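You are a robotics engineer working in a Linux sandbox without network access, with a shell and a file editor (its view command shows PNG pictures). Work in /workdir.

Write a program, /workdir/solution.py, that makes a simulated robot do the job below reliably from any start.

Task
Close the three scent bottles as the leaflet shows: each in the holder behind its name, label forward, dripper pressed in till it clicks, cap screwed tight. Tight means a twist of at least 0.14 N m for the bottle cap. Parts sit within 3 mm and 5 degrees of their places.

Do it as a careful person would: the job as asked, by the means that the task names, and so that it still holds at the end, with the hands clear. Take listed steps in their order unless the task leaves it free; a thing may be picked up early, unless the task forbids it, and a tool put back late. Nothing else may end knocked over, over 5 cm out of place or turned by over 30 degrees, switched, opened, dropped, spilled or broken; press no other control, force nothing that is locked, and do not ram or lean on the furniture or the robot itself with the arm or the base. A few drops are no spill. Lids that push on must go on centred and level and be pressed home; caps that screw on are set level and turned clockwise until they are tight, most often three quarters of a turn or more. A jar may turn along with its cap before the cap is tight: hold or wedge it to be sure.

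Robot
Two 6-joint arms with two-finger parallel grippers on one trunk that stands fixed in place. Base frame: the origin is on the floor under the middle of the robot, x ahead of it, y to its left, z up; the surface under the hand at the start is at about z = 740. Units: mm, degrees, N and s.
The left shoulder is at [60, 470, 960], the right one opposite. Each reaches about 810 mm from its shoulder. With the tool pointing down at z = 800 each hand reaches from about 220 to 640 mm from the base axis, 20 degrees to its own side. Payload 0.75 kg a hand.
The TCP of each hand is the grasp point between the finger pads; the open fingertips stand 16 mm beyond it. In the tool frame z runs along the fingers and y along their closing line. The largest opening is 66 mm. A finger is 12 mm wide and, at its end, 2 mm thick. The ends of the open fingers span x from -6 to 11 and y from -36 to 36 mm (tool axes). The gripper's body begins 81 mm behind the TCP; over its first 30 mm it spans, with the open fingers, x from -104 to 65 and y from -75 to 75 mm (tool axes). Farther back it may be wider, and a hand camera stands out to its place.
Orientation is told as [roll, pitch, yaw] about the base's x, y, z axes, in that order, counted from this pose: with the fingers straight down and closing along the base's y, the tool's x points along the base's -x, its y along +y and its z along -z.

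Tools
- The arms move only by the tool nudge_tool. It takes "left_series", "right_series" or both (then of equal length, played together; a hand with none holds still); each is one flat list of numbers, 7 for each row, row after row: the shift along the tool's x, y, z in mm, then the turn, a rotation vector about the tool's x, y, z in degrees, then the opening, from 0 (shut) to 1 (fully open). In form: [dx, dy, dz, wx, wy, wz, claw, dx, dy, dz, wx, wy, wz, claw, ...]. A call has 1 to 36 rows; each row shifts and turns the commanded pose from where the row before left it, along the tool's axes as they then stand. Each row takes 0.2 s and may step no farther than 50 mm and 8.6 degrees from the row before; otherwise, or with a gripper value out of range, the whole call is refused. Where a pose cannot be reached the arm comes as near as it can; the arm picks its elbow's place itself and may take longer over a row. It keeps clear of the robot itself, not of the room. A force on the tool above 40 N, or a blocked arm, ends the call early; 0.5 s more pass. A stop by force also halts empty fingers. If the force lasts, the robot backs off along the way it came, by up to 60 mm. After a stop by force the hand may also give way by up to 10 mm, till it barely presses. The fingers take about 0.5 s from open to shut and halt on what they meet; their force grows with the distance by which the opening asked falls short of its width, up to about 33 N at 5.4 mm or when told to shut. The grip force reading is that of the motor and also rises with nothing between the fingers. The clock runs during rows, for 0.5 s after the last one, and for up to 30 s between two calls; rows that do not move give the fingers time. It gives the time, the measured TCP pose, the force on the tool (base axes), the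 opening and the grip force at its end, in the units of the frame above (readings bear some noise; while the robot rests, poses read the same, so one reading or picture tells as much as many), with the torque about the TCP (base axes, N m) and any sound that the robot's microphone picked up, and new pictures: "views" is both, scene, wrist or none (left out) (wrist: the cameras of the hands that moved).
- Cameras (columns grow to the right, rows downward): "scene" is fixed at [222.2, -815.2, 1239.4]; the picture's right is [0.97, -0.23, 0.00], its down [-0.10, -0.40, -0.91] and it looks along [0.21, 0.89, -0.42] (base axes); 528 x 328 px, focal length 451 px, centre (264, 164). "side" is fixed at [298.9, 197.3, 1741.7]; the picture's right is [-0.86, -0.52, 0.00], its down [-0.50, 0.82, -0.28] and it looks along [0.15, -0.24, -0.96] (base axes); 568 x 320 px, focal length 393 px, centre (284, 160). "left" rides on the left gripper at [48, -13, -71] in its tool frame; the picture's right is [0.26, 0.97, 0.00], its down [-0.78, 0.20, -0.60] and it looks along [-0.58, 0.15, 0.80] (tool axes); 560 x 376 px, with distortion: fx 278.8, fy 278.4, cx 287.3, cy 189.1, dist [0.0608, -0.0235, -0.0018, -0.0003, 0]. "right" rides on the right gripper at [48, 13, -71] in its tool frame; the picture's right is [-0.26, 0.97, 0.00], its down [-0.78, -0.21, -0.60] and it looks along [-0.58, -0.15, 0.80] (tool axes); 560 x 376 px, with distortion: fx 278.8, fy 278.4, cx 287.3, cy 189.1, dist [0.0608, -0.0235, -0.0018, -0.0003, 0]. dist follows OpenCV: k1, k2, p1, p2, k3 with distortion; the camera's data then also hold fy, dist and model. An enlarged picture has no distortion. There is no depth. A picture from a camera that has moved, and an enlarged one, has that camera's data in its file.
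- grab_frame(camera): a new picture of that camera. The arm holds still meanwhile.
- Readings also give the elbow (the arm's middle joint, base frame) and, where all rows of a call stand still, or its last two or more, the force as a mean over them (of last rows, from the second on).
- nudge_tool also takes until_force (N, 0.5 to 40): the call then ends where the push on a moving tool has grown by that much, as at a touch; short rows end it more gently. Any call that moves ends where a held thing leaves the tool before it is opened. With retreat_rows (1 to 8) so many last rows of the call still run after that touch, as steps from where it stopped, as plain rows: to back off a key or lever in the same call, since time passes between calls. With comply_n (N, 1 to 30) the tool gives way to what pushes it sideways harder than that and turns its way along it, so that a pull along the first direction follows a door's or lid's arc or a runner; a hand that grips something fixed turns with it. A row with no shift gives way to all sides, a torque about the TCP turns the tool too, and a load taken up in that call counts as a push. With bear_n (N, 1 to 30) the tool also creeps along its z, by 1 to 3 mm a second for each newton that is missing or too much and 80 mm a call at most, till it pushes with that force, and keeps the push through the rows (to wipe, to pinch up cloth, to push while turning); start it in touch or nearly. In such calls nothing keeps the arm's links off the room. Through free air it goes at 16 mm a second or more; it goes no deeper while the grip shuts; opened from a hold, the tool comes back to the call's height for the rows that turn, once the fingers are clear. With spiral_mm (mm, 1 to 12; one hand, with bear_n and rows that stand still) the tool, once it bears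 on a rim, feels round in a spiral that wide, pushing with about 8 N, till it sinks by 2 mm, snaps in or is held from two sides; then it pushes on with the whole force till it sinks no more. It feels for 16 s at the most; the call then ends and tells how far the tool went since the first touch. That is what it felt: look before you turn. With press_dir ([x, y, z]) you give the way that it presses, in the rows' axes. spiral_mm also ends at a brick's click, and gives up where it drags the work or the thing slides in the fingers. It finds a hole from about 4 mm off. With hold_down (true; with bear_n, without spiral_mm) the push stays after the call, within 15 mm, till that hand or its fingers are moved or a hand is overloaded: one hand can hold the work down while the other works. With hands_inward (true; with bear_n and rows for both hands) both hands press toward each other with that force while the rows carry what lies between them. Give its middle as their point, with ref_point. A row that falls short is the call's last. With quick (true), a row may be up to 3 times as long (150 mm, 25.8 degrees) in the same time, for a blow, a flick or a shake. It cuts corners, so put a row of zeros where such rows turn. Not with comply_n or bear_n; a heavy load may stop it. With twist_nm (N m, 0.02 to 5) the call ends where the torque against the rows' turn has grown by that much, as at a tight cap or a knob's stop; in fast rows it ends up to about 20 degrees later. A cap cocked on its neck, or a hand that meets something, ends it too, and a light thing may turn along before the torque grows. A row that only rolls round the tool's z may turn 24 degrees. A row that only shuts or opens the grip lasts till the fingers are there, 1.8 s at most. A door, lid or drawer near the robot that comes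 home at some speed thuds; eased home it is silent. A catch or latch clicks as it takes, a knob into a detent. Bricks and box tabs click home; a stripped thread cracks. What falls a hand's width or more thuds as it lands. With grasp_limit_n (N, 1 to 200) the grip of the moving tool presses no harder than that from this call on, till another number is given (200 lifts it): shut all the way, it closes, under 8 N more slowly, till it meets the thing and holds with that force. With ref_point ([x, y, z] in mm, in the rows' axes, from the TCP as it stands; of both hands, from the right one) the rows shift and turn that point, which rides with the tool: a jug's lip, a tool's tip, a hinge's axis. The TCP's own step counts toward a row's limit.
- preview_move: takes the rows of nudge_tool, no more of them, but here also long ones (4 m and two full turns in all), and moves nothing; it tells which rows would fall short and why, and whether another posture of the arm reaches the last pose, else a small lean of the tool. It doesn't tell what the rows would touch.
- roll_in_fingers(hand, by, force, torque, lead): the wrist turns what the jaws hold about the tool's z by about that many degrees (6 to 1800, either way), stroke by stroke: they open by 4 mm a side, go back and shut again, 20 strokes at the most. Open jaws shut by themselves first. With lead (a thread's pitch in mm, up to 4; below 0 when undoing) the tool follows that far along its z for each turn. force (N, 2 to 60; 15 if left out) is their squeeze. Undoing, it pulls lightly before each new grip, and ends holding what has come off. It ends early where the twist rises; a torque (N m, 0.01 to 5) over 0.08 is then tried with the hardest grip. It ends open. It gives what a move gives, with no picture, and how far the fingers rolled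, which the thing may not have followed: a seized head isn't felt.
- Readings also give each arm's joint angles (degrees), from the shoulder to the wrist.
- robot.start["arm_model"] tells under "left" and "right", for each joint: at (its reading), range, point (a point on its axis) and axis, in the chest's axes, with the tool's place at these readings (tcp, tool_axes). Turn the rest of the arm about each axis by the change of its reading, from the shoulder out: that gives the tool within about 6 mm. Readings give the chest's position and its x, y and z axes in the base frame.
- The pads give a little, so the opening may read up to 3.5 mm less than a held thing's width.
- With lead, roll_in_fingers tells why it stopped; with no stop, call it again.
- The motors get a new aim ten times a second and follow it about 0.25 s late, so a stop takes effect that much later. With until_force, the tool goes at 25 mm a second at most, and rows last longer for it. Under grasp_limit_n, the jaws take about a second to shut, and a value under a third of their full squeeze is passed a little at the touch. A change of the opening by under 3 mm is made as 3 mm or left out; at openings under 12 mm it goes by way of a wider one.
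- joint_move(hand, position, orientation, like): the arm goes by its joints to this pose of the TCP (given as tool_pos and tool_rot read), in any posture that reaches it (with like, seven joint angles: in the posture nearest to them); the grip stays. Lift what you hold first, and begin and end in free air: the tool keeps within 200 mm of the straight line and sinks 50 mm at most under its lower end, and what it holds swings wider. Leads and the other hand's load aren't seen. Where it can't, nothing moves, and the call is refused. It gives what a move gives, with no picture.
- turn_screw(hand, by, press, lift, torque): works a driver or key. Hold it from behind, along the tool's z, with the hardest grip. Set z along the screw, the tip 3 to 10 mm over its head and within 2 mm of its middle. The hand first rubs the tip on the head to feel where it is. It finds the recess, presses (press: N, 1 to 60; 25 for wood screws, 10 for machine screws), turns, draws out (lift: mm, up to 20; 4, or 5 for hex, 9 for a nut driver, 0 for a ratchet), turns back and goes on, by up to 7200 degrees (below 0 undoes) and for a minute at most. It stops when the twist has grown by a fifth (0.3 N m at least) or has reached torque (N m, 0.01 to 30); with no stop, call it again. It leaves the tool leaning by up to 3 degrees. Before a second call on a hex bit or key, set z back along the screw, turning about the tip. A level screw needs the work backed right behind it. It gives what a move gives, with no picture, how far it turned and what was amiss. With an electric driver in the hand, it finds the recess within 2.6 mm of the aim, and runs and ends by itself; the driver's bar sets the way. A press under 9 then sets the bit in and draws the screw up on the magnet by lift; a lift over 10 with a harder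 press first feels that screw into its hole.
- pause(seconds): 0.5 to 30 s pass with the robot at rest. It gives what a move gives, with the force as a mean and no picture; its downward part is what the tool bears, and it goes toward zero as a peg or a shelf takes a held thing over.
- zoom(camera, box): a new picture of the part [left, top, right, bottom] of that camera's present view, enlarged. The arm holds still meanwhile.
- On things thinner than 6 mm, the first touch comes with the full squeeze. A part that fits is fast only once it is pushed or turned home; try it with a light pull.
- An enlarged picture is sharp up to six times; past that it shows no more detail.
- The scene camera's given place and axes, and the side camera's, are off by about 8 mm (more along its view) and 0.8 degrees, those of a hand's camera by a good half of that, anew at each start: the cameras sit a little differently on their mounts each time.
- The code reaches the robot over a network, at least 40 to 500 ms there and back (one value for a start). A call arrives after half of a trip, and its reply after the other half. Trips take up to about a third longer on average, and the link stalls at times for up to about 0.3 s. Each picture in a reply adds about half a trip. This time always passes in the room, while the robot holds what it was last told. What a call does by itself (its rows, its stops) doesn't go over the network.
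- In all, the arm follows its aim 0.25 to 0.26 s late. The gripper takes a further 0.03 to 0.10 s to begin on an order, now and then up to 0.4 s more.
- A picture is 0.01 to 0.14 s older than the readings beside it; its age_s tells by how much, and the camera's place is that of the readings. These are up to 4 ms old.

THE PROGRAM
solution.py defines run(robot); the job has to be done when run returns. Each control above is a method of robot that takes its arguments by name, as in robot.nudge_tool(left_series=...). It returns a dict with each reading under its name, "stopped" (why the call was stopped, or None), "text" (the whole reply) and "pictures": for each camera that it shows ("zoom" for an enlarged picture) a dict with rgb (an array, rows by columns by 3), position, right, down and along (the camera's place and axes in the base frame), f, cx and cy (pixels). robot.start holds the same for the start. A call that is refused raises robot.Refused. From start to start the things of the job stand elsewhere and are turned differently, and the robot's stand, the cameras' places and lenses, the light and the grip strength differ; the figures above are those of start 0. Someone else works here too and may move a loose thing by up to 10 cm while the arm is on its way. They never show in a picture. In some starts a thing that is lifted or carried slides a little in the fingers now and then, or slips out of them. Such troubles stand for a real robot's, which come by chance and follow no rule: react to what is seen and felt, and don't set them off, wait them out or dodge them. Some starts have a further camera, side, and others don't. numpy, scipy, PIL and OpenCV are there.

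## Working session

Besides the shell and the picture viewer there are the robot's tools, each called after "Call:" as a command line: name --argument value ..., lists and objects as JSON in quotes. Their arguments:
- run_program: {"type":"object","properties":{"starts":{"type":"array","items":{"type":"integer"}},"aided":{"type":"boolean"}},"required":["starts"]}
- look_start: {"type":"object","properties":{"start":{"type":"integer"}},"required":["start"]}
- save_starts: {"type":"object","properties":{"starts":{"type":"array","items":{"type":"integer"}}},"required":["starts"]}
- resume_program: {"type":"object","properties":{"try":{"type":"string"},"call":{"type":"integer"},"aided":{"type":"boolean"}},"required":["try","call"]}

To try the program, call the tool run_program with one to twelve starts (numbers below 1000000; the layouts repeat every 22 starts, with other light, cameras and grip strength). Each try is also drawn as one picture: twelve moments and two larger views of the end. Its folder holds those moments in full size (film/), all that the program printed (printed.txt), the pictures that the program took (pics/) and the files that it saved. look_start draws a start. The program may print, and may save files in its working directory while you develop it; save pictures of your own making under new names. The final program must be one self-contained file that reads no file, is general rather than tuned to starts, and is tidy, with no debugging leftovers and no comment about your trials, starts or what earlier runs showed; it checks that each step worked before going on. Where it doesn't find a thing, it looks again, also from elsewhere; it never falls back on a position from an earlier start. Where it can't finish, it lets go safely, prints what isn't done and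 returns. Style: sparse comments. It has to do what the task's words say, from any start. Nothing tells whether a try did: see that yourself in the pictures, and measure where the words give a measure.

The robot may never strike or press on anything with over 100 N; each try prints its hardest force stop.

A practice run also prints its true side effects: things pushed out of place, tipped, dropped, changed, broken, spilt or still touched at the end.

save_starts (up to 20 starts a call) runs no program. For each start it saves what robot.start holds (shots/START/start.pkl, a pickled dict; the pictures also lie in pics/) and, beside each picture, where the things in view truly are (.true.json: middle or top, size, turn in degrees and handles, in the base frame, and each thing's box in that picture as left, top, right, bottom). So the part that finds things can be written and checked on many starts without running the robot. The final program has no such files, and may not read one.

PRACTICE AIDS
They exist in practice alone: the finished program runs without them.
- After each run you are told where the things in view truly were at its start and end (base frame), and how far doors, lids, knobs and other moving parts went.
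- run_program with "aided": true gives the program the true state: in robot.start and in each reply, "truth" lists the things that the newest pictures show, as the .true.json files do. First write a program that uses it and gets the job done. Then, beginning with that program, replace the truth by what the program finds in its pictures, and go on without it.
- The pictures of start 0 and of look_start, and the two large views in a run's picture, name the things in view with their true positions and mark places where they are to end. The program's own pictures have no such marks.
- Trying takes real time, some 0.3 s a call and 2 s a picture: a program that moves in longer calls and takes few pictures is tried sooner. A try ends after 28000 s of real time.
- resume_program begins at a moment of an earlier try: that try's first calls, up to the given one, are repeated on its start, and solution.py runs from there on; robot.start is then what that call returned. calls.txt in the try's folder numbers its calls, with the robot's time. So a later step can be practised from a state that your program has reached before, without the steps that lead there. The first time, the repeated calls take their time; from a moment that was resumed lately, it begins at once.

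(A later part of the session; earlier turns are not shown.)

Call:
run_program --starts '[116,117,118,119,120,121,132,133,134,135,136,137]' --aided false

```text
start 116: the program ran to its end; ended at 1748 s after 1245 calls; force stops 0; side effects: none; picture: runs/027_start116/film.png
truly, at the start (base frame, mm): spearmint scent bottle middle [528.0, 147.0, 788.0], turned -41.0 degrees; eucalyptus scent bottle middle [626.0, 152.0, 788.0], turned -9.0 degrees; rosemary scent bottle middle [439.0, 49.0, 788.0], turned -107.0 degrees; dripper middle [437.0, -68.0, 752.0], turned 91.0 degrees; bottle cap middle [479.0, -249.0, 755.0], turned 120.0 degrees; dripper middle [368.0, -87.0, 752.0], turned -165.0 degrees; bottle cap middle [559.0, -211.0, 755.0], turned 64.0 degrees; dripper middle [301.0, -138.0, 752.0], turned 100.0 degrees; bottle cap middle [614.0, -165.0, 755.0], turned 104.0 degrees; notched rail middle [423.0, 355.0, 750.0], turned -90.0 degrees; notched rail middle [475.0, 355.0, 750.0], turned -90.0 degrees; foot cup middle [448.0, -410.0, 752.0], turned -86.0 degrees; square tube middle [618.0, -330.0, 790.0], turned -87.0 degrees
truly, at the end (base frame, mm): spearmint scent bottle middle [538.0, 42.0, 796.0], turned -90.0 degrees; eucalyptus scent bottle middle [538.0, -30.0, 796.0], turned -90.0 degrees; rosemary scent bottle middle [538.0, -102.0, 796.0], turned -91.0 degrees; dripper middle [538.0, -30.0, 844.0], turned 152.0 degrees; bottle cap middle [538.0, 42.0, 845.0], turned -168.0 degrees; dripper middle [538.0, 42.0, 844.0], turned 156.0 degrees; bottle cap middle [538.0, -102.0, 844.0], turned 82.0 degrees; dripper middle [538.0, -102.0, 844.0], turned 10.0 degrees; bottle cap middle [538.0, -30.0, 844.0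], turned 100.0 degrees; notched rail middle [423.0, 355.0, 750.0], turned -90.0 degrees; foot cup middle [448.0, -410.0, 752.0], turned -86.0 degrees; light slat middle [448.0, 478.0, 749.0], turned 0.0 degrees; notched rail middle [475.0, 355.0, 750.0], turned -90.0 degrees; light slat middle [448.0, 526.0, 749.0], turned 0.0 degrees; dark slat middle [448.0, 574.0, 749.0], turned 0.0 degrees; pattern screen middle [543.0, -395.0, 750.0], turned -96.0 degrees
Looking again: a dripper is not where it was
All three bottles are in the holder and closed.
end [1748.2, 1245]

start 117: the program ran to its end; ended at 1556 s after 1209 calls; force stops 0; side effects: none; picture: runs/027_start117/film.png
truly, at the start (base frame, mm): spearmint scent bottle middle [535.0, 184.0, 788.0], turned -87.0 degrees; eucalyptus scent bottle middle [629.0, 117.0, 788.0], turned 122.0 degrees; rosemary scent bottle middle [444.0, 172.0, 788.0], turned -51.0 degrees; dripper middle [450.0, -47.0, 752.0], turned 75.0 degrees; bottle cap middle [362.0, -141.0, 755.0], turned 82.0 degrees; dripper middle [410.0, -123.0, 752.0], turned 116.0 degrees; bottle cap middle [614.0, -138.0, 755.0], turned 123.0 degrees; dripper middle [456.0, -209.0, 752.0], turned -20.0 degrees; bottle cap middle [558.0, -220.0, 755.0], turned -145.0 degrees; notched rail middle [423.0, 355.0, 750.0], turned -90.0 degrees; notched rail middle [475.0, 355.0, 750.0], turned -90.0 degrees; foot cup middle [448.0, -410.0, 752.0], turned -86.0 degrees; square tube middle [618.0, -330.0, 790.0], turned -87.0 degrees; pattern screen middle [543.0, -395.0, 750.0], turned -96.0 degrees
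truly, at the end (base frame, mm): spearmint scent bottle middle [538.0, 42.0, 796.0], turned -92.0 degrees; eucalyptus scent bottle middle [538.0, -30.0, 796.0], turned -91.0 degrees; rosemary scent bottle middle [538.0, -102.0, 796.0], turned -90.0 degrees; dripper middle [538.0, 42.0, 844.0], turned 48.0 degrees; bottle cap middle [538.0, 42.0, 845.0], turned 169.0 degrees; dripper middle [538.0, -102.0, 844.0], turned 138.0 degrees; bottle cap middle [538.0, -30.0, 844.0], turned 112.0 degrees; dripper middle [538.0, -30.0, 844.0], turned 39.0 degrees; bottle cap middle [538.0, -102.0, 844.0], turned -119.0 degrees; foot cup middle [448.0, -410.0, 752.0], turned -86.0 degrees; notched rail middle [423.0, 355.0, 750.0], turned -90.0 degrees; light slat middle [448.0, 478.0, 749.0], turned 0.0 degrees; light slat middle [448.0, 526.0, 749.0], turned 0.0 degrees; notched rail middle [475.0, 355.0, 750.0], turned -90.0 degrees; dark slat middle [448.0, 574.0, 749.0], turned 0.0 degrees; pattern screen middle [543.0, -395.0, 750.0], turned -96.0 degrees
Looking again: a cap is not where it was
All three bottles are in the holder and closed.
end [1556.4, 1209]

start 118: the program ran to its end; ended at 1628 s after 1232 calls; force stops 0; side effects: none; picture: runs/027_start118/film.png
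truly, at the start (base frame, mm): spearmint scent bottle middle [523.0, 61.0, 788.0], turned -46.0 degrees; eucalyptus scent bottle middle [640.0, 21.0, 788.0], turned 10.0 degrees; rosemary scent bottle middle [372.0, 48.0, 788.0], turned -102.0 degrees; dripper middle [387.0, -166.0, 752.0], turned 58.0 degrees; bottle cap middle [493.0, -337.0, 755.0], turned 98.0 degrees; dripper middle [379.0, -220.0, 752.0], turned 110.0 degrees; bottle cap middle [558.0, -333.0, 755.0], turned 44.0 degrees; dripper middle [445.0, -346.0, 752.0], turned 118.0 degrees; bottle cap middle [625.0, -300.0, 755.0], turned -6.0 degrees; square tube middle [618.0, -430.0, 790.0], turned -87.0 degrees; foot cup middle [448.0, -510.0, 752.0], turned -86.0 degrees; pattern screen middle [543.0, -495.0, 750.0], turned -96.0 degrees; notched rail middle [423.0, 255.0, 750.0], turned -90.0 degrees; notched rail middle [475.0, 255.0, 750.0], turned -90.0 degrees; light slat middle [448.0, 378.0, 749.0], turned 0.0 degrees; guide lid middle [448.0, -740.0, 748.0], turned -95.0 degrees
truly, at the end (base frame, mm): spearmint scent bottle middle [538.0, -58.0, 796.0], turned -92.0 degrees; eucalyptus scent bottle middle [538.0, -130.0, 796.0], turned -92.0 degrees; rosemary scent bottle middle [538.0, -202.0, 796.0], turned -91.0 degrees; dripper middle [538.0, -130.0, 844.0], turned -11.0 degrees; bottle cap middle [538.0, -130.0, 844.0], turned 141.0 degrees; dripper middle [538.0, -202.0, 844.0], turned 9.0 degrees; bottle cap middle [538.0, -202.0, 844.0], turned 103.0 degrees; dripper middle [538.0, -58.0, 844.0], turned -139.0 degrees; bottle cap middle [538.0, -58.0, 844.0], turned 68.0 degrees; light slat middle [448.0, 426.0, 749.0], turned 0.0 degrees; light slat middle [448.0, 378.0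, 749.0], turned 0.0 degrees; dark slat middle [448.0, 474.0, 749.0], turned 0.0 degrees; foot cup middle [448.0, -510.0, 752.0], turned -86.0 degrees; notched rail middle [423.0, 255.0, 750.0], turned -90.0 degrees; notched rail middle [475.0, 255.0, 750.0], turned -90.0 degrees; pattern screen middle [543.0, -495.0, 750.0], turned -96.0 degrees
All three bottles are in the holder and closed.
end [1628.3, 1232]

start 119: the program ran to its end; ended at 2209 s after 1341 calls; force stops 0; side effects: none; picture: runs/027_start119/film.png
truly, at the start (base frame, mm): spearmint scent bottle middle [531.0, 175.0, 788.0], turned -78.0 degrees; eucalyptus scent bottle middle [601.0, 163.0, 788.0], turned 126.0 degrees; rosemary scent bottle middle [464.0, 205.0, 788.0], turned -80.0 degrees; dripper middle [390.0, -79.0, 752.0], turned 100.0 degrees; bottle cap middle [346.0, -184.0, 755.0], turned -80.0 degrees; dripper middle [457.0, -154.0, 752.0], turned 106.0 degrees; bottle cap middle [533.0, -211.0, 755.0], turned 98.0 degrees; dripper middle [429.0, -236.0, 752.0], turned 27.0 degrees; bottle cap middle [540.0, -274.0, 755.0], turned 121.0 degrees; notched rail middle [423.0, 355.0, 750.0], turned -90.0 degrees; notched rail middle [475.0, 355.0, 750.0], turned -90.0 degrees; foot cup middle [448.0, -410.0, 752.0], turned -86.0 degrees; square tube middle [618.0, -330.0, 790.0], turned -87.0 degrees
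truly, at the end (base frame, mm): spearmint scent bottle middle [538.0, 42.0, 796.0], turned -90.0 degrees; eucalyptus scent bottle middle [538.0, -30.0, 796.0], turned -91.0 degrees; rosemary scent bottle middle [538.0, -102.0, 796.0], turned -91.0 degrees; dripper middle [538.0, 42.0, 844.0], turned 96.0 degrees; bottle cap middle [538.0, 42.0, 844.0], turned -80.0 degrees; dripper middle [538.0, -30.0, 844.0], turned 169.0 degrees; bottle cap middle [538.0, -30.0, 844.0], turned 160.0 degrees; dripper middle [538.0, -102.0, 844.0], turned 85.0 degrees; bottle cap middle [538.0, -102.0, 844.0], turned -145.0 degrees; notched rail middle [423.0, 355.0, 750.0], turned -90.0 degrees; foot cup middle [448.0, -410.0, 752.0], turned -86.0 degrees; light slat middle [448.0, 478.0, 749.0], turned 0.0 degrees; notched rail middle [475.0, 355.0, 750.0], turned -90.0 degrees; light slat middle [448.0, 526.0, 749.0], turned 0.0 degrees; dark slat middle [448.0, 574.0, 749.0], turned 0.0 degrees; pattern screen middle [543.0, -395.0, 750.0], turned -96.0 degrees
Looking again: a dripper is not where it was
All three bottles are in the holder and closed.
end [2209.1, 1341]

start 120: the program ran to its end; ended at 2066 s after 1194 calls; force stops 0; side effects: none; picture: runs/027_start120/film.png
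truly, at the start (base frame, mm): spearmint scent bottle middle [417.0, 75.0, 788.0], turned -85.0 degrees; eucalyptus scent bottle middle [526.0, 157.0, 788.0], turned 11.0 degrees; rosemary scent bottle middle [345.0, 24.0, 788.0], turned -66.0 degrees; dripper middle [438.0, -47.0, 752.0], turned 89.0 degrees; bottle cap middle [452.0, -256.0, 755.0], turned 58.0 degrees; dripper middle [357.0, -63.0, 752.0], turned 103.0 degrees; bottle cap middle [548.0, -239.0, 755.0], turned 78.0 degrees; dripper middle [404.0, -124.0, 752.0], turned 106.0 degrees; bottle cap middle [616.0, -193.0, 755.0], turned 105.0 degrees; foot cup middle [448.0, -410.0, 752.0], turned -86.0 degrees; pattern screen middle [543.0, -395.0, 750.0], turned -96.0 degrees; square tube middle [618.0, -330.0, 790.0], turned -87.0 degrees; guide lid middle [448.0, -640.0, 748.0], turned -95.0 degrees; notched rail middle [423.0, 355.0, 750.0], turned -90.0 degrees; notched rail middle [475.0, 355.0, 750.0], turned -90.0 degrees; column mold leaflet middle [832.0, -530.0, 873.0], turned -90.0 degrees
truly, at the end (base frame, mm): spearmint scent bottle middle [538.0, 42.0, 796.0], turned -91.0 degrees; eucalyptus scent bottle middle [538.0, -30.0, 796.0], turned -90.0 degrees; rosemary scent bottle middle [538.0, -102.0, 796.0], turned -91.0 degrees; dripper middle [538.0, -30.0, 844.0], turned 138.0 degrees; bottle cap middle [538.0, 42.0, 844.0], turned 148.0 degrees; dripper middle [538.0, 42.0, 844.0], turned 157.0 degrees; bottle cap middle [538.0, -102.0, 844.0], turned 133.0 degrees; dripper middle [538.0, -102.0, 844.0], turned 149.0 degrees; bottle cap middle [538.0, -30.0, 845.0], turned 144.0 degrees; notched rail middle [423.0, 355.0, 750.0], turned -90.0 degrees; foot cup middle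 [448.0, -410.0, 752.0], turned -86.0 degrees; light slat middle [448.0, 478.0, 749.0], turned 0.0 degrees; light slat middle [448.0, 526.0, 749.0], turned 0.0 degrees; notched rail middle [475.0, 355.0, 750.0], turned -90.0 degrees; dark slat middle [448.0, 574.0, 749.0], turned 0.0 degrees; pattern screen middle [543.0, -395.0, 750.0], turned -96.0 degrees
Looking again: a dripper is not where it was
All three bottles are in the holder and closed.
end [2066.0, 1194]

start 121: the program ran to its end; ended at 1363 s after 1054 calls; force stops 0; side effects: none; picture: runs/027_start121/film.png
truly, at the start (base frame, mm): spearmint scent bottle middle [513.0, 164.0, 788.0], turned -94.0 degrees; eucalyptus scent bottle middle [587.0, 150.0, 788.0], turned -94.0 degrees; rosemary scent bottle middle [385.0, 65.0, 788.0], turned -116.0 degrees; dripper middle [402.0, -7.0, 752.0], turned 109.0 degrees; bottle cap middle [496.0, -208.0, 755.0], turned 104.0 degrees; dripper middle [411.0, -137.0, 752.0], turned 73.0 degrees; bottle cap middle [632.0, -138.0, 755.0], turned 65.0 degrees; dripper middle [427.0, -232.0, 752.0], turned -58.0 degrees; bottle cap middle [547.0, -271.0, 755.0], turned 12.0 degrees; foot cup middle [448.0, -410.0, 752.0], turned -86.0 degrees; square tube middle [618.0, -330.0, 790.0], turned -87.0 degrees; pattern screen middle [543.0, -395.0, 750.0], turned -96.0 degrees
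truly, at the end (base frame, mm): spearmint scent bottle middle [538.0, 42.0, 796.0], turned -91.0 degrees; eucalyptus scent bottle middle [538.0, -30.0, 796.0], turned -91.0 degrees; rosemary scent bottle middle [538.0, -102.0, 796.0], turned -91.0 degrees; dripper middle [538.0, 42.0, 844.0], turned 174.0 degrees; bottle cap middle [538.0, -102.0, 844.0], turned 17.0 degrees; dripper middle [538.0, -30.0, 844.0], turned 27.0 degrees; bottle cap middle [538.0, 42.0, 844.0], turned 60.0 degrees; dripper middle [538.0, -102.0, 844.0], turned -140.0 degrees; bottle cap middle [538.0, -30.0, 844.0], turned 89.0 degrees; foot cup middle [448.0, -410.0, 752.0], turned -86.0 degrees; notched rail middle [423.0, 355.0, 750.0], turned -90.0 degrees; light slat middle [448.0, 478.0, 749.0], turned 0.0 degrees; light slat middle [448.0, 526.0, 749.0], turned 0.0 degrees; notched rail middle [475.0, 355.0, 750.0], turned -90.0 degrees; dark slat middle [448.0, 574.0, 749.0], turned 0.0 degrees; pattern screen middle [543.0, -395.0, 750.0], turned -96.0 degrees
All three bottles are in the holder and closed.
end [1363.2, 1054]

start 132: the program ran to its end; ended at 1793 s after 1268 calls; force stops 0; side effects: none; picture: runs/027_start132/film.png
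truly, at the start (base frame, mm): spearmint scent bottle middle [539.0, 193.0, 788.0], turned -77.0 degrees; eucalyptus scent bottle middle [631.0, 71.0, 788.0], turned -12.0 degrees; rosemary scent bottle middle [351.0, 125.0, 788.0], turned -63.0 degrees; dripper middle [405.0, -26.0, 752.0], turned -77.0 degrees; bottle cap middle [388.0, -213.0, 755.0], turned 76.0 degrees; dripper middle [344.0, -68.0, 752.0], turned 115.0 degrees; bottle cap middle [554.0, -212.0, 755.0], turned 72.0 degrees; dripper middle [489.0, -237.0, 752.0], turned 102.0 degrees; bottle cap middle [507.0, -283.0, 755.0], turned 104.0 degrees; notched rail middle [423.0, 355.0, 750.0], turned -90.0 degrees; notched rail middle [475.0, 355.0, 750.0], turned -90.0 degrees; foot cup middle [448.0, -410.0, 752.0], turned -86.0 degrees
truly, at the end (base frame, mm): spearmint scent bottle middle [538.0, 42.0, 796.0], turned -91.0 degrees; eucalyptus scent bottle middle [538.0, -31.0, 796.0], turned -90.0 degrees; rosemary scent bottle middle [538.0, -102.0, 796.0], turned -92.0 degrees; dripper middle [538.0, -31.0, 844.0], turned -20.0 degrees; bottle cap middle [538.0, -31.0, 844.0], turned 30.0 degrees; dripper middle [538.0, 42.0, 844.0], turned 97.0 degrees; bottle cap middle [538.0, -102.0, 844.0], turned 27.0 degrees; dripper middle [538.0, -102.0, 844.0], turned 156.0 degrees; bottle cap middle [538.0, 42.0, 844.0], turned -172.0 degrees; notched rail middle [423.0, 355.0, 750.0], turned -90.0 degrees; light slat middle [448.0, 478.0, 749.0], turned 0.0 degrees; foot cup middle [448.0, -410.0, 752.0], turned -86.0 degrees; light slat middle [448.0, 526.0, 749.0], turned 0.0 degrees; notched rail middle [475.0, 355.0, 750.0], turned -90.0 degrees; dark slat middle [448.0, 574.0, 749.0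], turned 0.0 degrees; pattern screen middle [543.0, -395.0, 750.0], turned -96.0 degrees
Looking again: the left arm was stopped: stopped in row 7 (left hand): the held thing left the tool; the commanded pose is now the measured one
All three bottles are in the holder and closed.
end [1793.0, 1268]

start 133: the program ran to its end; ended at 1689 s after 1298 calls; force stops 0; side effects: none; picture: runs/027_start133/film.png
truly, at the start (base frame, mm): spearmint scent bottle middle [544.0, 81.0, 788.0], turned -74.0 degrees; eucalyptus scent bottle middle [617.0, 36.0, 788.0], turned -96.0 degrees; rosemary scent bottle middle [396.0, -74.0, 788.0], turned -65.0 degrees; dripper middle [422.0, -140.0, 752.0], turned 75.0 degrees; bottle cap middle [382.0, -209.0, 755.0], turned 73.0 degrees; dripper middle [433.0, -219.0, 752.0], turned 75.0 degrees; bottle cap middle [476.0, -274.0, 755.0], turned -91.0 degrees; dripper middle [404.0, -329.0, 752.0], turned 77.0 degrees; bottle cap middle [553.0, -373.0, 755.0], turned 124.0 degrees; notched rail middle [423.0, 255.0, 750.0], turned -90.0 degrees; square tube middle [618.0, -430.0, 790.0], turned -87.0 degrees; foot cup middle [448.0, -510.0, 752.0], turned -86.0 degrees; notched rail middle [475.0, 255.0, 750.0], turned -90.0 degrees; pattern screen middle [543.0, -495.0, 750.0], turned -96.0 degrees; scent bottle leaflet middle [768.0, -180.0, 873.0], turned -93.0 degrees; light slat middle [448.0, 378.0, 749.0], turned 0.0 degrees
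truly, at the end (base frame, mm): spearmint scent bottle middle [538.0, -58.0, 796.0], turned -91.0 degrees; eucalyptus scent bottle middle [538.0, -130.0, 796.0], turned -92.0 degrees; rosemary scent bottle middle [538.0, -202.0, 796.0], turned -91.0 degrees; dripper middle [538.0, -58.0, 844.0], turned 146.0 degrees; bottle cap middle [538.0, -130.0, 844.0], turned 38.0 degrees; dripper middle [538.0, -130.0, 844.0], turned 87.0 degrees; bottle cap middle [538.0, -202.0, 844.0], turned -179.0 degrees; dripper middle [538.0, -202.0, 844.0], turned -16.0 degrees; bottle cap middle [538.0, -58.0, 844.0], turned -147.0 degrees; light slat middle [448.0, 426.0, 749.0], turned 0.0 degrees; light slat middle [448.0, 378.0, 749.0], turned 0.0 degrees; dark slat middle [448.0, 474.0, 749.0], turned 0.0 degrees; foot cup middle [448.0, -510.0, 752.0], turned -86.0 degrees; notched rail middle [423.0, 255.0, 750.0], turned -90.0 degrees; pattern screen middle [543.0, -495.0, 750.0], turned -96.0 degrees; notched rail middle [475.0, 255.0, 750.0], turned -90.0 degrees
All three bottles are in the holder and closed.
end [1689.3, 1298]

start 134: the program ran to its end; ended at 1545 s after 1161 calls; force stops 0; side effects: none; picture: runs/027_start134/film.png
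truly, at the start (base frame, mm): spearmint scent bottle middle [511.0, 173.0, 788.0], turned -116.0 degrees; eucalyptus scent bottle middle [610.0, 182.0, 788.0], turned -42.0 degrees; rosemary scent bottle middle [345.0, 64.0, 788.0], turned -99.0 degrees; dripper middle [388.0, -30.0, 752.0], turned 106.0 degrees; bottle cap middle [461.0, -263.0, 755.0], turned 77.0 degrees; dripper middle [441.0, -68.0, 752.0], turned 16.0 degrees; bottle cap middle [537.0, -215.0, 755.0], turned 94.0 degrees; dripper middle [439.0, -208.0, 752.0], turned -171.0 degrees; bottle cap middle [609.0, -241.0, 755.0], turned 75.0 degrees; foot cup middle [448.0, -410.0, 752.0], turned -86.0 degrees; square tube middle [618.0, -330.0, 790.0], turned -87.0 degrees; pattern screen middle [543.0, -395.0, 750.0], turned -96.0 degrees; notched rail middle [423.0, 355.0, 750.0], turned -90.0 degrees
truly, at the end (base frame, mm): spearmint scent bottle middle [538.0, 42.0, 796.0], turned -91.0 degrees; eucalyptus scent bottle middle [538.0, -30.0, 796.0], turned -91.0 degrees; rosemary scent bottle middle [538.0, -102.0, 796.0], turned -91.0 degrees; dripper middle [538.0, 42.0, 844.0], turned 170.0 degrees; bottle cap middle [538.0, -30.0, 844.0], turned 46.0 degrees; dripper middle [538.0, -30.0, 844.0], turned 81.0 degrees; bottle cap middle [538.0, -102.0, 844.0], turned 113.0 degrees; dripper middle [538.0, -102.0, 844.0], turned -115.0 degrees; bottle cap middle [538.0, 42.0, 844.0], turned 140.0 degrees; notched rail middle [423.0, 355.0, 750.0], turned -90.0 degrees; foot cup middle [448.0, -410.0, 752.0], turned -86.0 degrees; light slat middle [448.0, 478.0, 749.0], turned 0.0 degrees; notched rail middle [475.0, 355.0, 750.0], turned -90.0 degrees; light slat middle [448.0, 526.0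, 749.0], turned 0.0 degrees; dark slat middle [448.0, 574.0, 749.0], turned 0.0 degrees; pattern screen middle [543.0, -395.0, 750.0], turned -96.0 degrees
All three bottles are in the holder and closed.
end [1545.2, 1161]

start 135: the program ran to its end; ended at 1769 s after 1106 calls; force stops 0; side effects: none; picture: runs/027_start135/film.png
truly, at the start (base frame, mm): spearmint scent bottle middle [429.0, 78.0, 788.0], turned -62.0 degrees; eucalyptus scent bottle middle [600.0, 175.0, 788.0], turned -12.0 degrees; rosemary scent bottle middle [494.0, 169.0, 788.0], turned -116.0 degrees; dripper middle [383.0, -17.0, 752.0], turned 106.0 degrees; bottle cap middle [571.0, -266.0, 755.0], turned 86.0 degrees; dripper middle [428.0, -104.0, 752.0], turned 116.0 degrees; bottle cap middle [524.0, -257.0, 755.0], turned 87.0 degrees; dripper middle [420.0, -163.0, 752.0], turned 53.0 degrees; bottle cap middle [598.0, -187.0, 755.0], turned 122.0 degrees; notched rail middle [423.0, 355.0, 750.0], turned -90.0 degrees; notched rail middle [475.0, 355.0, 750.0], turned -90.0 degrees; foot cup middle [448.0, -410.0, 752.0], turned -86.0 degrees; square tube middle [618.0, -330.0, 790.0], turned -87.0 degrees
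truly, at the end (base frame, mm): spearmint scent bottle middle [538.0, 42.0, 796.0], turned -91.0 degrees; eucalyptus scent bottle middle [538.0, -30.0, 796.0], turned -91.0 degrees; rosemary scent bottle middle [538.0, -102.0, 796.0], turned -90.0 degrees; dripper middle [538.0, 42.0, 844.0], turned 177.0 degrees; bottle cap middle [538.0, -30.0, 845.0], turned 169.0 degrees; dripper middle [538.0, -30.0, 844.0], turned 176.0 degrees; bottle cap middle [538.0, 42.0, 844.0], turned 165.0 degrees; dripper middle [538.0, -102.0, 844.0], turned -14.0 degrees; bottle cap middle [538.0, -102.0, 844.0], turned 98.0 degrees; notched rail middle [423.0, 355.0, 750.0], turned -90.0 degrees; foot cup middle [448.0, -410.0, 752.0], turned -86.0 degrees; light slat middle [448.0, 478.0, 749.0], turned 0.0 degrees; notched rail middle [475.0, 355.0, 750.0], turned -90.0 degrees; light slat middle [448.0, 526.0, 749.0], turned 0.0 degrees; dark slat middle [448.0, 574.0, 749.0], turned 0.0 degrees; pattern screen middle [543.0, -395.0, 750.0], turned -96.0 degrees
All three bottles are in the holder and closed.
end [1768.9, 1106]

start 136: the program ran to its end; ended at 1900 s after 1412 calls; force stops 0; side effects: none; picture: runs/027_start136/film.png
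truly, at the start (base frame, mm): spearmint scent bottle middle [528.0, 110.0, 788.0], turned 165.0 degrees; eucalyptus scent bottle middle [621.0, 31.0, 788.0], turned -61.0 degrees; rosemary scent bottle middle [396.0, 48.0, 788.0], turned 132.0 degrees; dripper middle [413.0, -63.0, 752.0], turned 113.0 degrees; bottle cap middle [613.0, -206.0, 755.0], turned 108.0 degrees; dripper middle [447.0, -150.0, 752.0], turned 115.0 degrees; bottle cap middle [540.0, -321.0, 755.0], turned 92.0 degrees; dripper middle [404.0, -152.0, 752.0], turned 73.0 degrees; bottle cap middle [601.0, -307.0, 755.0], turned 80.0 degrees; square tube middle [618.0, -380.0, 790.0], turned -87.0 degrees; foot cup middle [448.0, -460.0, 752.0], turned -86.0 degrees; pattern screen middle [543.0, -445.0, 750.0], turned -96.0 degrees; notched rail middle [423.0, 305.0, 750.0], turned -90.0 degrees; notched rail middle [475.0, 305.0, 750.0], turned -90.0 degrees; guide lid middle [448.0, -690.0, 748.0], turned -95.0 degrees
truly, at the end (base frame, mm): spearmint scent bottle middle [538.0, -8.0, 796.0], turned -90.0 degrees; eucalyptus scent bottle middle [538.0, -80.0, 796.0], turned -90.0 degrees; rosemary scent bottle middle [538.0, -152.0, 796.0], turned -92.0 degrees; dripper middle [538.0, -8.0, 844.0], turned 167.0 degrees; bottle cap middle [538.0, -152.0, 844.0], turned -169.0 degrees; dripper middle [538.0, -80.0, 844.0], turned -166.0 degrees; bottle cap middle [538.0, -80.0, 844.0], turned 180.0 degrees; dripper middle [538.0, -152.0, 844.0], turned 75.0 degrees; bottle cap middle [538.0, -8.0, 844.0], turned 174.0 degrees; foot cup middle [448.0, -460.0, 752.0], turned -86.0 degrees; notched rail middle [423.0, 305.0, 750.0], turned -90.0 degrees; notched rail middle [475.0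, 305.0, 750.0], turned -90.0 degrees; pattern screen middle [543.0, -445.0, 750.0], turned -96.0 degrees; drip tray middle [588.0, 430.0, 748.0], turned -90.0 degrees; square tube middle [618.0, -380.0, 790.0], turned -87.0 degrees; guide lid middle [448.0, -690.0, 748.0], turned -95.0 degrees
Looking again: the left arm was stopped: stopped in row 21 (left hand): the held thing left the tool; the commanded pose is now the measured one
Looking again: a cap is not where it was
All three bottles are in the holder and closed.
end [1900.4, 1412]

start 137: the program ran to its end; ended at 1804 s after 1355 calls; force stops 0; side effects: none; picture: runs/027_start137/film.png
truly, at the start (base frame, mm): spearmint scent bottle middle [424.0, 8.0, 788.0], turned -71.0 degrees; eucalyptus scent bottle middle [557.0, 208.0, 788.0], turned 138.0 degrees; rosemary scent bottle middle [438.0, 82.0, 788.0], turned -116.0 degrees; dripper middle [405.0, -77.0, 752.0], turned -70.0 degrees; bottle cap middle [468.0, -279.0, 755.0], turned 138.0 degrees; dripper middle [455.0, -137.0, 752.0], turned 109.0 degrees; bottle cap middle [518.0, -223.0, 755.0], turned 95.0 degrees; dripper middle [348.0, -122.0, 752.0], turned -144.0 degrees; bottle cap middle [586.0, -191.0, 755.0], turned 110.0 degrees; foot cup middle [448.0, -410.0, 752.0], turned -86.0 degrees; pattern screen middle [543.0, -395.0, 750.0], turned -96.0 degrees; square tube middle [618.0, -330.0, 790.0], turned -87.0 degrees; guide lid middle [448.0, -640.0, 748.0], turned -95.0 degrees; notched rail middle [423.0, 355.0, 750.0], turned -90.0 degrees; notched rail middle [475.0, 355.0, 750.0], turned -90.0 degrees; column mold leaflet middle [832.0, -530.0, 873.0], turned -90.0 degrees
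truly, at the end (base frame, mm): spearmint scent bottle middle [538.0, 42.0, 796.0], turned -91.0 degrees; eucalyptus scent bottle middle [538.0, -30.0, 796.0], turned -90.0 degrees; rosemary scent bottle middle [538.0, -102.0, 796.0], turned -91.0 degrees; dripper middle [538.0, 42.0, 844.0], turned -62.0 degrees; bottle cap middle [538.0, 42.0, 844.0], turned -134.0 degrees; dripper middle [538.0, -102.0, 844.0], turned 129.0 degrees; bottle cap middle [538.0, -30.0, 844.0], turned 77.0 degrees; dripper middle [538.0, -30.0, 844.0], turned 168.0 degrees; bottle cap middle [538.0, -102.0, 844.0], turned 73.0 degrees; notched rail middle [423.0, 355.0, 750.0], turned -90.0 degrees; foot cup middle [448.0, -410.0, 752.0], turned -86.0 degrees; light slat middle [448.0, 478.0, 749.0], turned 0.0 degrees; notched rail middle [475.0, 355.0, 750.0], turned -90.0 degrees; light slat middle [448.0, 526.0, 749.0], turned 0.0 degrees; dark slat middle [448.0, 574.0, 749.0], turned 0.0 degrees; pattern screen middle [543.0, -395.0, 750.0], turned -96.0 degrees
Looking again: the right arm was stopped: stopped in row 5 (right hand): the held thing left the tool; the commanded pose is now the measured one
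All three bottles are in the holder and closed.
end [1804.1, 1355]
```

```bash
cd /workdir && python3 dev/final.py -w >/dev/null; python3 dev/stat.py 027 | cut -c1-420
```

```text
tart116 moves 10 press 15 6 6 tight 81.9:0.34 81.6:0.52 81.6:0.2 81.3:0.27 81.0:0.43 81.9:0.28 81.8:0.27
     #386 astride 0.41 12.2; #401 TROUBLE Trouble('a dripper is not where it was'); #535 unsettled [-0.64 -0.4  -2.11] [ 0.23 -0.37  0.32]
tart117 moves 12 press 6 6 6 tight 81.8:0.27 81.6:0.28 82.4:0.27 82.0:0.29 81.5:0.37 81.0:0.38
     #728 TROUBLE Trouble('a cap is not where it was')
tart118 moves 10 press 18 15 15 tight 80.8:0.5 81.1:0.34 81.8:0.21 81.5:0.44 81.6:0.38 81.3:0.19 81.1:0.26 81.2:0.48 81.1:0.38
     #461 astride 0.09 12.0; #560 unsettled [-0.77  1.36  0.67] [ 0.16 -0.33  0.48]; #584 astride -0.51 12.0
tart119 moves 12 press 18 6 18 tight 82.1:0.21 81.8:0.44 81.7:0.3 81.6:0.26 81.5:0.29 81.4:0.5 81.8:0.3 81.5:0.38
     #332 slid bottle [-0.2  0.7 -4.9] m0.93; #504 TROUBLE Trouble('a dripper is not where it was'); #657 cap 7.77 False
tart120 moves 10 press 6 12 15 tight 81.7:0.2 81.3:0.42 81.5:0.33 81.7:0.2 81.3:0.27 81.2:0.3 82.0:0.54 81.9:0.42
     #421 TROUBLE Trouble('a dripper is not where it was'); #791 cap 6.74 False
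tart121 moves 9 press 9 9 12 tight 82.3:0.27 81.9:0.7 81.9:0.27 81.4:0.35 82.0:0.45 81.8:0.38
     
tart132 moves 11 press 6 18 6 tight 81.8:0.27 81.5:0.33 81.8:0.26 81.5:0.32 81.5:0.41 81.9:0.32 81.6:0.35
     #244 ['stopped in row 7 (left hand): the held thing left the tool; the commanded po; #244 TROUBLE Trouble('the left arm was stopped: stopped in row; #1126 unsettled [ 1.6  -1.61  3.39] [-0.37 -0.32  0.34]
tart133 moves 10 press 15 15 18 tight 81.8:0.21 81.2:0.42 81.2:0.44 81.7:0.2 81.3:0.4 81.1:0.31 81.6:0.22 81.5:0.27 81.2:0.27
     #209 bottle 18.34 False; #430 astride 0.18 12.2; #455 slid dripper [ 0.   0.2 -0.1] m0.66; #528 astride 1.24 12.0; #1023 unsettled [ 0.21 -1.67 -2.23] [-0.04 -0.08 -0.56]; #1049 unsettled [-0.37 -0.22 -2.37] [ 0.13 -0.17 -0.28]
tart134 moves 9 press 12 18 15 tight 81.9:0.41 82.0:0.28 81.8:0.41 81.2:0.53 82.0:0.34 81.8:0.28
     
tart135 moves 10 press 15 18 tight 81.7:0.45 81.6:0.45 81.3:0.27 81.4:0.27 81.9:0.27 81.8:0.44
     
tart136 moves 12 press 6 15 9 tight 81.5:0.34 81.2:0.28 81.9:0.19 81.3:0.37 81.7:0.4 82.4:0.23 82.0:0.26 81.9:0.36 81.9:0.28
     #273 ['stopped in row 21 (left hand): the held thing left the tool; the commanded p; #273 TROUBLE Trouble('the left arm was stopped: stopped in row; #640 astride -0.01 12.0; #918 TROUBLE Trouble('a cap is not where it was')
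tart137 moves 11 press 6 15 15 tight 81.8:0.18 81.6:0.29 81.4:0.43 81.1:0.26 80.8:0.48 81.0:0.34 82.0:0.42 81.9:0.31
     #293 ['stopped in row 5 (right hand): the held thing left the tool; the commanded p; #293 TROUBLE Trouble('the right arm was stopped: stopped in ro; #653 astride 0.45 12.1
```

```bash
cd /workdir && for s in 132 136 137; do echo == $s; grep -n -B4 -A14 "left the tool; the commanded pose is now the measured one'\]" runs/027_start$s/notes.txt | grep -v "seat \|settled" | cut -c1-190; done
```

```text
== 132
42-[304s #231] MOVE bottle [631.9   66.42 742.55] yaw 79.99 lean [0. 0.] 6.21 left -40.01 40.0 [380.    35.91 740.  ] yaw 25.00 lean [0. 0.] None
43-[320s #237] look bottle [631.09  66.31 742.14] yaw 78.30 lean [0. 0.] moved [-0.81 -0.11 -0.41] 0.91 100
44-[324s #240] look bottle [631.82  66.42 742.  ] yaw 80.11 lean [0. 0.] moved [ 0.73  0.12 -0.14] 0.83 129
45-[327s #243] grip bottle [631.56  65.89 742.06] yaw 79.25 lean [ 0.08 -0.05] slid [0.18 0.11 0.17] 0.95 96 20.0 31.1
46:[330s #244] TEXT nudge_tool ['stopped in row 7 (left hand): the held thing left the tool; the commanded pose is now the measured one']
47-[330s #244] TROUBLE Trouble('the left arm was stopped: stopped in row 7 (left hand): the held thing left the tool; the commanded pose is now the measured one')
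48-[336s #249] CHECKPOINT
50-[414s #296] bottle [632.  64.]0:0.79 [ 528. -397.]0:0.19!
53-[414s #296] dripper [345. -72.]0:0.87 [406. -30.]0:0.82 [ 490. -241.]0:0.82 [735. -28.]0:0.06! [735. -45.]0:0.01! [729.   7.]0:-0.03! [730.  27.]0:-0.09!
54-[414s #296] cap [ 389. -217.]0:1.00 [ 508. -287.]0:0.98 [ 555. -216.]0:1.00 [ 556. -516.]0:0.09! [ 510. -517.]0:0.18! [ 540. -496.]0:-0.00!
55-[414s #296] label [0.   0.96 0.   0.  ] [0.75 0.85 0.   0.55] [0.97 0.42]
56-[414s #296] MOVE bottle [631.89  63.86 742.47] yaw 82.59 lean [0. 0.] 6.34 left -42.41 40.0 [380.    35.91 740.  ] yaw 30.00 lean [0. 0.] None
57-[433s #301] look bottle [630.89  63.98 741.91] yaw 83.78 lean [0. 0.] moved [-0.99  0.12 -0.57] 0.89 105
58-[438s #304] look bottle [631.2   63.74 742.02] yaw 84.35 lean [0. 0.] moved [ 0.31 -0.23  0.11] 0.8 129
59-[442s #307] grip bottle [632.51  63.88 741.75] yaw 83.64 lean [-0.21 -0.17] slid [ 0.79  0.08 -0.17] 0.92 95 19.7 30.8
60-[444s #308] short [-0.37 -0.5   5.07]
== 136
53-[328s #261] look bottle [628.93  31.89 741.98] yaw 28.50 lean [0. 0.] moved [0.11 0.03 0.09] 0.71 138
55-[335s #268] grip bottle [629.8   31.78 741.44] yaw 27.57 lean [-0.15  0.12] slid [ 0.56 -0.33 -0.55] 0.85 80 20.5 24.6
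56-[340s #271] grip bottle [628.37  30.18 763.24] yaw 28.59 lean [0.   0.49] slid [-0.59  0.26  0.64] 0.91 107 20.5 25.4
57:[349s #273] TEXT nudge_tool ['stopped in row 21 (left hand): the held thing left the tool; the commanded pose is now the measured one']
58-[349s #273] TROUBLE Trouble('the left arm was stopped: stopped in row 21 (left hand): the held thing left the tool; the commanded pose is now the measured one')
59-[355s #278] CHECKPOINT
61-[425s #325] bottle [459. 138.]0:0.19! [ 538. -441.]0:0.11! [444. 137.]90:0.90 [444. 137.]90:0.86! [ 538. -478.]90:0.07!
62-[456s #335] inspect bottle [444.94 137.21 757.97] 90.0 -175.68 0.88 449
65-[456s #335] dripper [ 413. -152.]0:0.89 [ 456. -149.]0:0.82 [421. -63.]0:0.80 [706. 367.]0:0.23! [ 546. -516.]0:0.38 [ 708. -242.]0:0.22! [ 612. -397.]0:0.12!
66-[456s #335] cap [ 623. -205.]0:0.97 [ 550. -321.]0:0.97 [ 612. -306.]0:0.84 [ 579. -568.]0:0.24! [ 551. -534.]0:0.20! [ 532. -566.]0:0.08! [ 578. -543.]0:0.27!
67-[456s #335] righting bottle [444.94 137.21 757.97] 90.0 -175.68 cost 4.55 42 left 0.0 -40.0 -> [450.   95.6 740. ] 240.0 50.0 0
68-[481s #340] look bottle [492.79 141.12 757.44] yaw -175.68 lean [-57.14  -4.31] moved [-0.02  0.3  -0.53] 0.89 115
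69-[485s #343] look bottle [492.38 141.51 758.26] yaw -175.61 lean [-57.13  -4.39] moved [-0.4   0.39  0.82] 0.93 163
71-[489s #348] look bottle [492.48 141.18 758.16] yaw -175.62 lean [-57.13  -4.37] moved [ 0.1  -0.33 -0.1 ] 0.88 147
== 137
59-[352s #285] look bottle [413.64  38.13 738.05] yaw -31.08 lean [0. 0.] moved [0.29 0.23 0.3 ] 0.95 134
61-[355s #289] grip bottle [414.31  39.12 737.83] yaw -31.53 lean [-0.28 -0.05] slid [ 1.01  0.35 -0.23] 0.92 106 20.2 33.0
62-[358s #292] grip bottle [416.11  39.52 761.03] yaw -30.99 lean [-0.48  0.  ] slid [-0.09 -0.19 -0.03] 0.95 105 20.2 32.8
63:[361s #293] TEXT nudge_tool ['stopped in row 5 (right hand): the held thing left the tool; the commanded pose is now the measured one']
64-[361s #293] TROUBLE Trouble('the right arm was stopped: stopped in row 5 (right hand): the held thing left the tool; the commanded pose is now the measured one')
65-[366s #298] CHECKPOINT
67-[438s #345] bottle [365.  46.]0:0.12! [ 529. -393.]0:0.07! [364.  60.]90:0.81 [364.  60.]90:0.77! [364.  60.]90:0.73! [ 545. -425.]90:0.02!
68-[469s #354] inspect bottle [364.3   59.71 757.16] 90.0 160.16 0.72 433
71-[469s #354] dripper [407. -78.]0:0.90 [ 350. -123.]0:0.87 [ 456. -138.]0:0.84 [ 735. -236.]0:0.26! [ 602. -347.]0:0.24! [700. 414.]0:0.09! [634. 402.]0:0.24!
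72-[469s #354] cap [ 469. -280.]0:0.98 [ 520. -223.]0:0.99 [ 588. -192.]0:1.00 [ 554. -513.]0:0.20! [ 511. -512.]0:0.08! [ 539. -486.]0:0.12! [ 510. -492.]0:0.31
73-[469s #354] righting bottle [364.3   59.71 757.16] 90.0 160.16 cost 5.97 42 left 180.0 40.0 -> [380.    74.79 740.  ] 40.0 -45.0 0
74-[487s #358] look bottle [411.54  43.14 756.58] yaw 159.91 lean [-53.81  19.68] moved [ 2.08 -0.28 -0.58] 0.93 72
75-[491s #361] look bottle [409.64  43.76 756.63] yaw 159.73 lean [-53.75  19.85] moved [-1.9   0.62  0.05] 0.62 118
77-[496s #366] look bottle [409.52  47.33 757.8 ] yaw 162.19 lean [-54.55  17.52] moved [-0.12  3.57  1.17] 0.7 151
```

```bash
cd /workdir && grep -n "snap\|press\|gauge dripper\|inserted dripper" runs/027_start135/notes.txt | cut -c1-170; for s in 116 119 120 117 136; do echo == $s; grep -B3 -A8 "not where it was" runs/027_start$s/notes.txt | grep -v "seat \|settled\|CHECK" | cut -c1-190; done; for r in runs/027_start*; do echo -n "$(grep -c 'heard: snap' $r/notes.txt) "; done
```

```text
82:[525s #351] inserted dripper 1.17 False
83:[526s #352] press 6 [-0.86 -0.4  -0.31] [ 9.8  7.7 15.1] False
84:[528s #353] press 9 [-1.01 -0.6  -0.3 ] [ 7.8  5.7 16.1] False
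85:[529s #354] press 12 [-2.08 -0.89 -0.4 ] [ 5.2  3.7 17.1] False
86:[530s #355] press 15 [-2.1  -1.2  -0.42] [ 4.9  5.7 18.8] False
87:[532s #356] press 18 [-2.27 -1.24 -0.61] [11.   9.3 21.5] False
88:[533s #357] TEXT nudge_tool ['heard: snap']
89:[538s #361] gauge dripper 83.92 [ 540.86 -102.71  832.42] yaw -65.00 lean [-0.07  0.16] [-0.93 -0.19  0.  ] 0.87 26 0.67
103:[625s #422] inserted dripper 1.42 False
104:[626s #423] press 6 [-0.81  0.23 -0.41] [ 12.  -12.7  12.3] False
105:[628s #424] press 9 [-1.26  0.93 -0.13] [ 9.3 -8.2 14.6] False
106:[629s #425] press 12 [-1.4   1.87 -0.31] [ 11.2 -10.6  16.5] False
107:[630s #426] TEXT nudge_tool ['heard: snap']
108:[630s #426] press 15 [-2.64  2.59 -1.04] [ 7.9 -7.9 18.3] True
109:[636s #431] gauge dripper 83.93 [541.65  42.37 832.43] yaw 70.00 lean [-0.21 -0.08] [ 0.13 -0.16  0.  ] 0.95 30 0.85
123:[701s #472] inserted dripper 1.08 False
124:[703s #473] press 6 [-0.02 -0.98 -0.19] [-0.5  0.8 12.5] False
125:[704s #474] press 9 [-0.36 -1.39 -0.21] [ 5.4  5.  14.9] False
126:[705s #475] press 12 [-0.93 -1.62 -0.14] [ 5.2  4.  16.3] False
127:[706s #476] press 15 [-2.11 -1.64 -0.26] [ 8.1  5.6 19.6] False
128:[708s #477] TEXT nudge_tool ['heard: snap']
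129:[708s #477] press 18 [-3.   -2.75 -1.29] [12.6 10.6 23.2] True
130:[714s #482] gauge dripper 83.76 [541.8  -30.35 832.26] yaw 60.00 lean [-0.2   0.05] [0.12 0.16 0.  ] 0.9 30 0.88
== 116
[498s #394] MOVE dripper [369.53 -86.04 739.19] yaw 0.00 lean [0. 0.] 0.27 left -85.0 30.0 [538.49  44.58 832.5 ] yaw 45.00 lean [0. 0.] 0
[515s #401] look dripper [369.53 -86.04 739.19] yaw 0.00 lean [0. 0.] moved [0. 0. 0.] 0.0 78
[515s #401] TROUBLE Trouble('a dripper is not where it was')
[596s #450] dripper [381. -13.]0:0.83 [439. -67.]0:0.87 [ 706. -199.]0:0.24! [ 540. -464.]0:0.43 [ 606. -344.]0:0.17! [631. 400.]0:0.15!
[611s #459] inspect dripper [381.42 -13.45 750.98] 0.0 0.0 0.95 167
[611s #459] cap [ 483. -248.]0:0.94 [ 617. -161.]0:0.96 [ 563. -208.]0:0.99 [ 574. -514.]0:0.20! [ 515. -507.]0:0.13! [ 544. -482.]0:0.19! [ 718. -199.]0:-0.16!
[611s #459] MOVE dripper [381.42 -13.45 738.98] yaw 0.00 lean [0. 0.] 0.2 left 0.0 30.0 [538.49  44.58 832.5 ] yaw -40.00 lean [0. 0.] 0
== 119
[763s #497] MOVE dripper [ 467.36 -150.9   739.48] yaw 0.00 lean [0. 0.] 0.94 right -10.0 35.0 [546.47 -26.86 832.5 ] yaw 70.00 lean [0. 0.] 1
[780s #504] look dripper [ 482.09 -143.42  740.19] yaw 0.00 lean [0. 0.] moved [14.73  7.48  0.71] 0.12 71
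[780s #504] TROUBLE Trouble('a dripper is not where it was')
[877s #553] dripper [419. -68.]0:0.92 [ 545. -463.]0:0.36 [ 611. -343.]0:0.22! [651. 406.]0:-0.05! [ 703. -198.]0:0.08!
[899s #563] inspect dripper [419.31 -68.01 751.21] 0.0 0.0 0.98 161
[899s #563] cap [ 551. -271.]0:0.96 [ 356. -182.]0:0.99 [ 543. -207.]0:0.99 [ 576. -513.]0:0.17! [ 534. -491.]0:0.13! [ 553. -486.]0:0.09! [ 520. -491.]0:0.26!
[899s #563] MOVE dripper [419.31 -68.01 739.21] yaw 0.00 lean [0. 0.] 0.62 right 0.0 35.0 [546.47 -26.86 832.5 ] yaw 60.00 lean [0. 0.] 1
== 120
[663s #414] MOVE dripper [443.33 -47.97 739.32] yaw 0.00 lean [0. 0.] 0.55 right 0.0 35.0 [544.51 -31.08 832.5 ] yaw 60.00 lean [0. 0.] 1
[681s #421] look dripper [443.33 -47.97 739.32] yaw 0.00 lean [0. 0.] moved [0. 0. 0.] 0.0 79
[681s #421] TROUBLE Trouble('a dripper is not where it was')
[779s #470] dripper [420.  29.]0:0.78 [654. 400.]0:0.08! [ 687. -194.]0:0.25! [ 537. -470.]0:0.39 [ 605. -349.]0:0.19!
[797s #479] inspect dripper [420.69  29.16 751.24] 0.0 0.0 0.98 166
[797s #479] cap [ 457. -257.]0:1.00 [ 553. -240.]0:1.00 [ 621. -195.]0:0.99 [ 566. -516.]0:0.20! [ 512. -512.]0:0.13! [ 542. -489.]0:0.14! [ 571. -495.]0:0.30
[797s #479] MOVE dripper [420.69  29.16 739.24] yaw 0.00 lean [0. 0.] 0.55 right 15.0 35.0 [544.51 -31.08 832.5 ] yaw 45.00 lean [0. 0.] 1
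== 117
[869s #721] MOVE cap [ 364.74 -144.27  739.  ] yaw 0.00 lean [0. 0.] 1.17 left -65.0 35.0 [540.28  37.95 837.3 ] yaw 35.00 lean [0. 0.] 0
[886s #728] look cap [ 363.03 -143.65  738.87] yaw 0.00 lean [0. 0.] moved [-1.7   0.62 -0.13] 0.01 101
[886s #728] TROUBLE Trouble('a cap is not where it was')
[960s #777] cap [ 617. -142.]0:1.00 [ 282. -153.]0:0.98 [ 566. -526.]0:0.20! [ 522. -522.]0:0.10! [ 538. -491.]0:0.15! [ 509. -499.]0:0.14!
[974s #786] mouth [0.52, np.float32(0.9908868)]
[974s #786] inspect cap [ 282.95 -152.65  751.46] 0.0 0.0 0.96 256
[974s #786] MOVE cap [ 282.95 -152.65  736.56] yaw 0.00 lean [0. 0.] 1.79 left -110.0 40.0 [540.28  37.95 837.3 ] yaw 95.00 lean [0. 0.] 0
[989s #791] look cap [ 282.8  -152.96  736.88] yaw 0.00 lean [0. 0.] moved [-0.15 -0.31  0.32] 0.96 106
== 136
[1195s #913] MOVE cap [ 623.17 -204.53  741.64] yaw 0.00 lean [0. 0.] 1.31 right 55.0 30.0 [ 545.45 -151.22  837.3 ] yaw 0.00 lean [0. 0.] 2
[1203s #918] look cap [ 622.91 -204.99  741.6 ] yaw 0.00 lean [0. 0.] moved [-0.27 -0.46 -0.04] 0.0 103
[1203s #918] TROUBLE Trouble('a cap is not where it was')
[1277s #966] cap [ 612. -306.]0:0.86 [ 575. -252.]0:0.99 [ 578. -566.]0:0.18! [ 549. -535.]0:0.16! [ 520. -560.]0:0.08! [ 520. -545.]0:0.22!
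[1295s #976] mouth [0.52, np.float32(0.9875265)]
[1295s #976] inspect cap [ 575.54 -252.83  754.15] 0.0 0.0 0.94 244
[1295s #976] MOVE cap [ 575.54 -252.83  739.25] yaw 0.00 lean [0. 0.] 0.85 right -30.0 15.0 [ 545.45 -151.22  837.3 ] yaw 80.00 lean [0. 0.] 2
[1307s #980] look cap [ 574.4  -253.9   740.76] yaw 0.00 lean [0. 0.] moved [-1.14 -1.06  1.5 ] 0.93 127
3 3 3 3 3 3 3 3 3 3 3 3 
```

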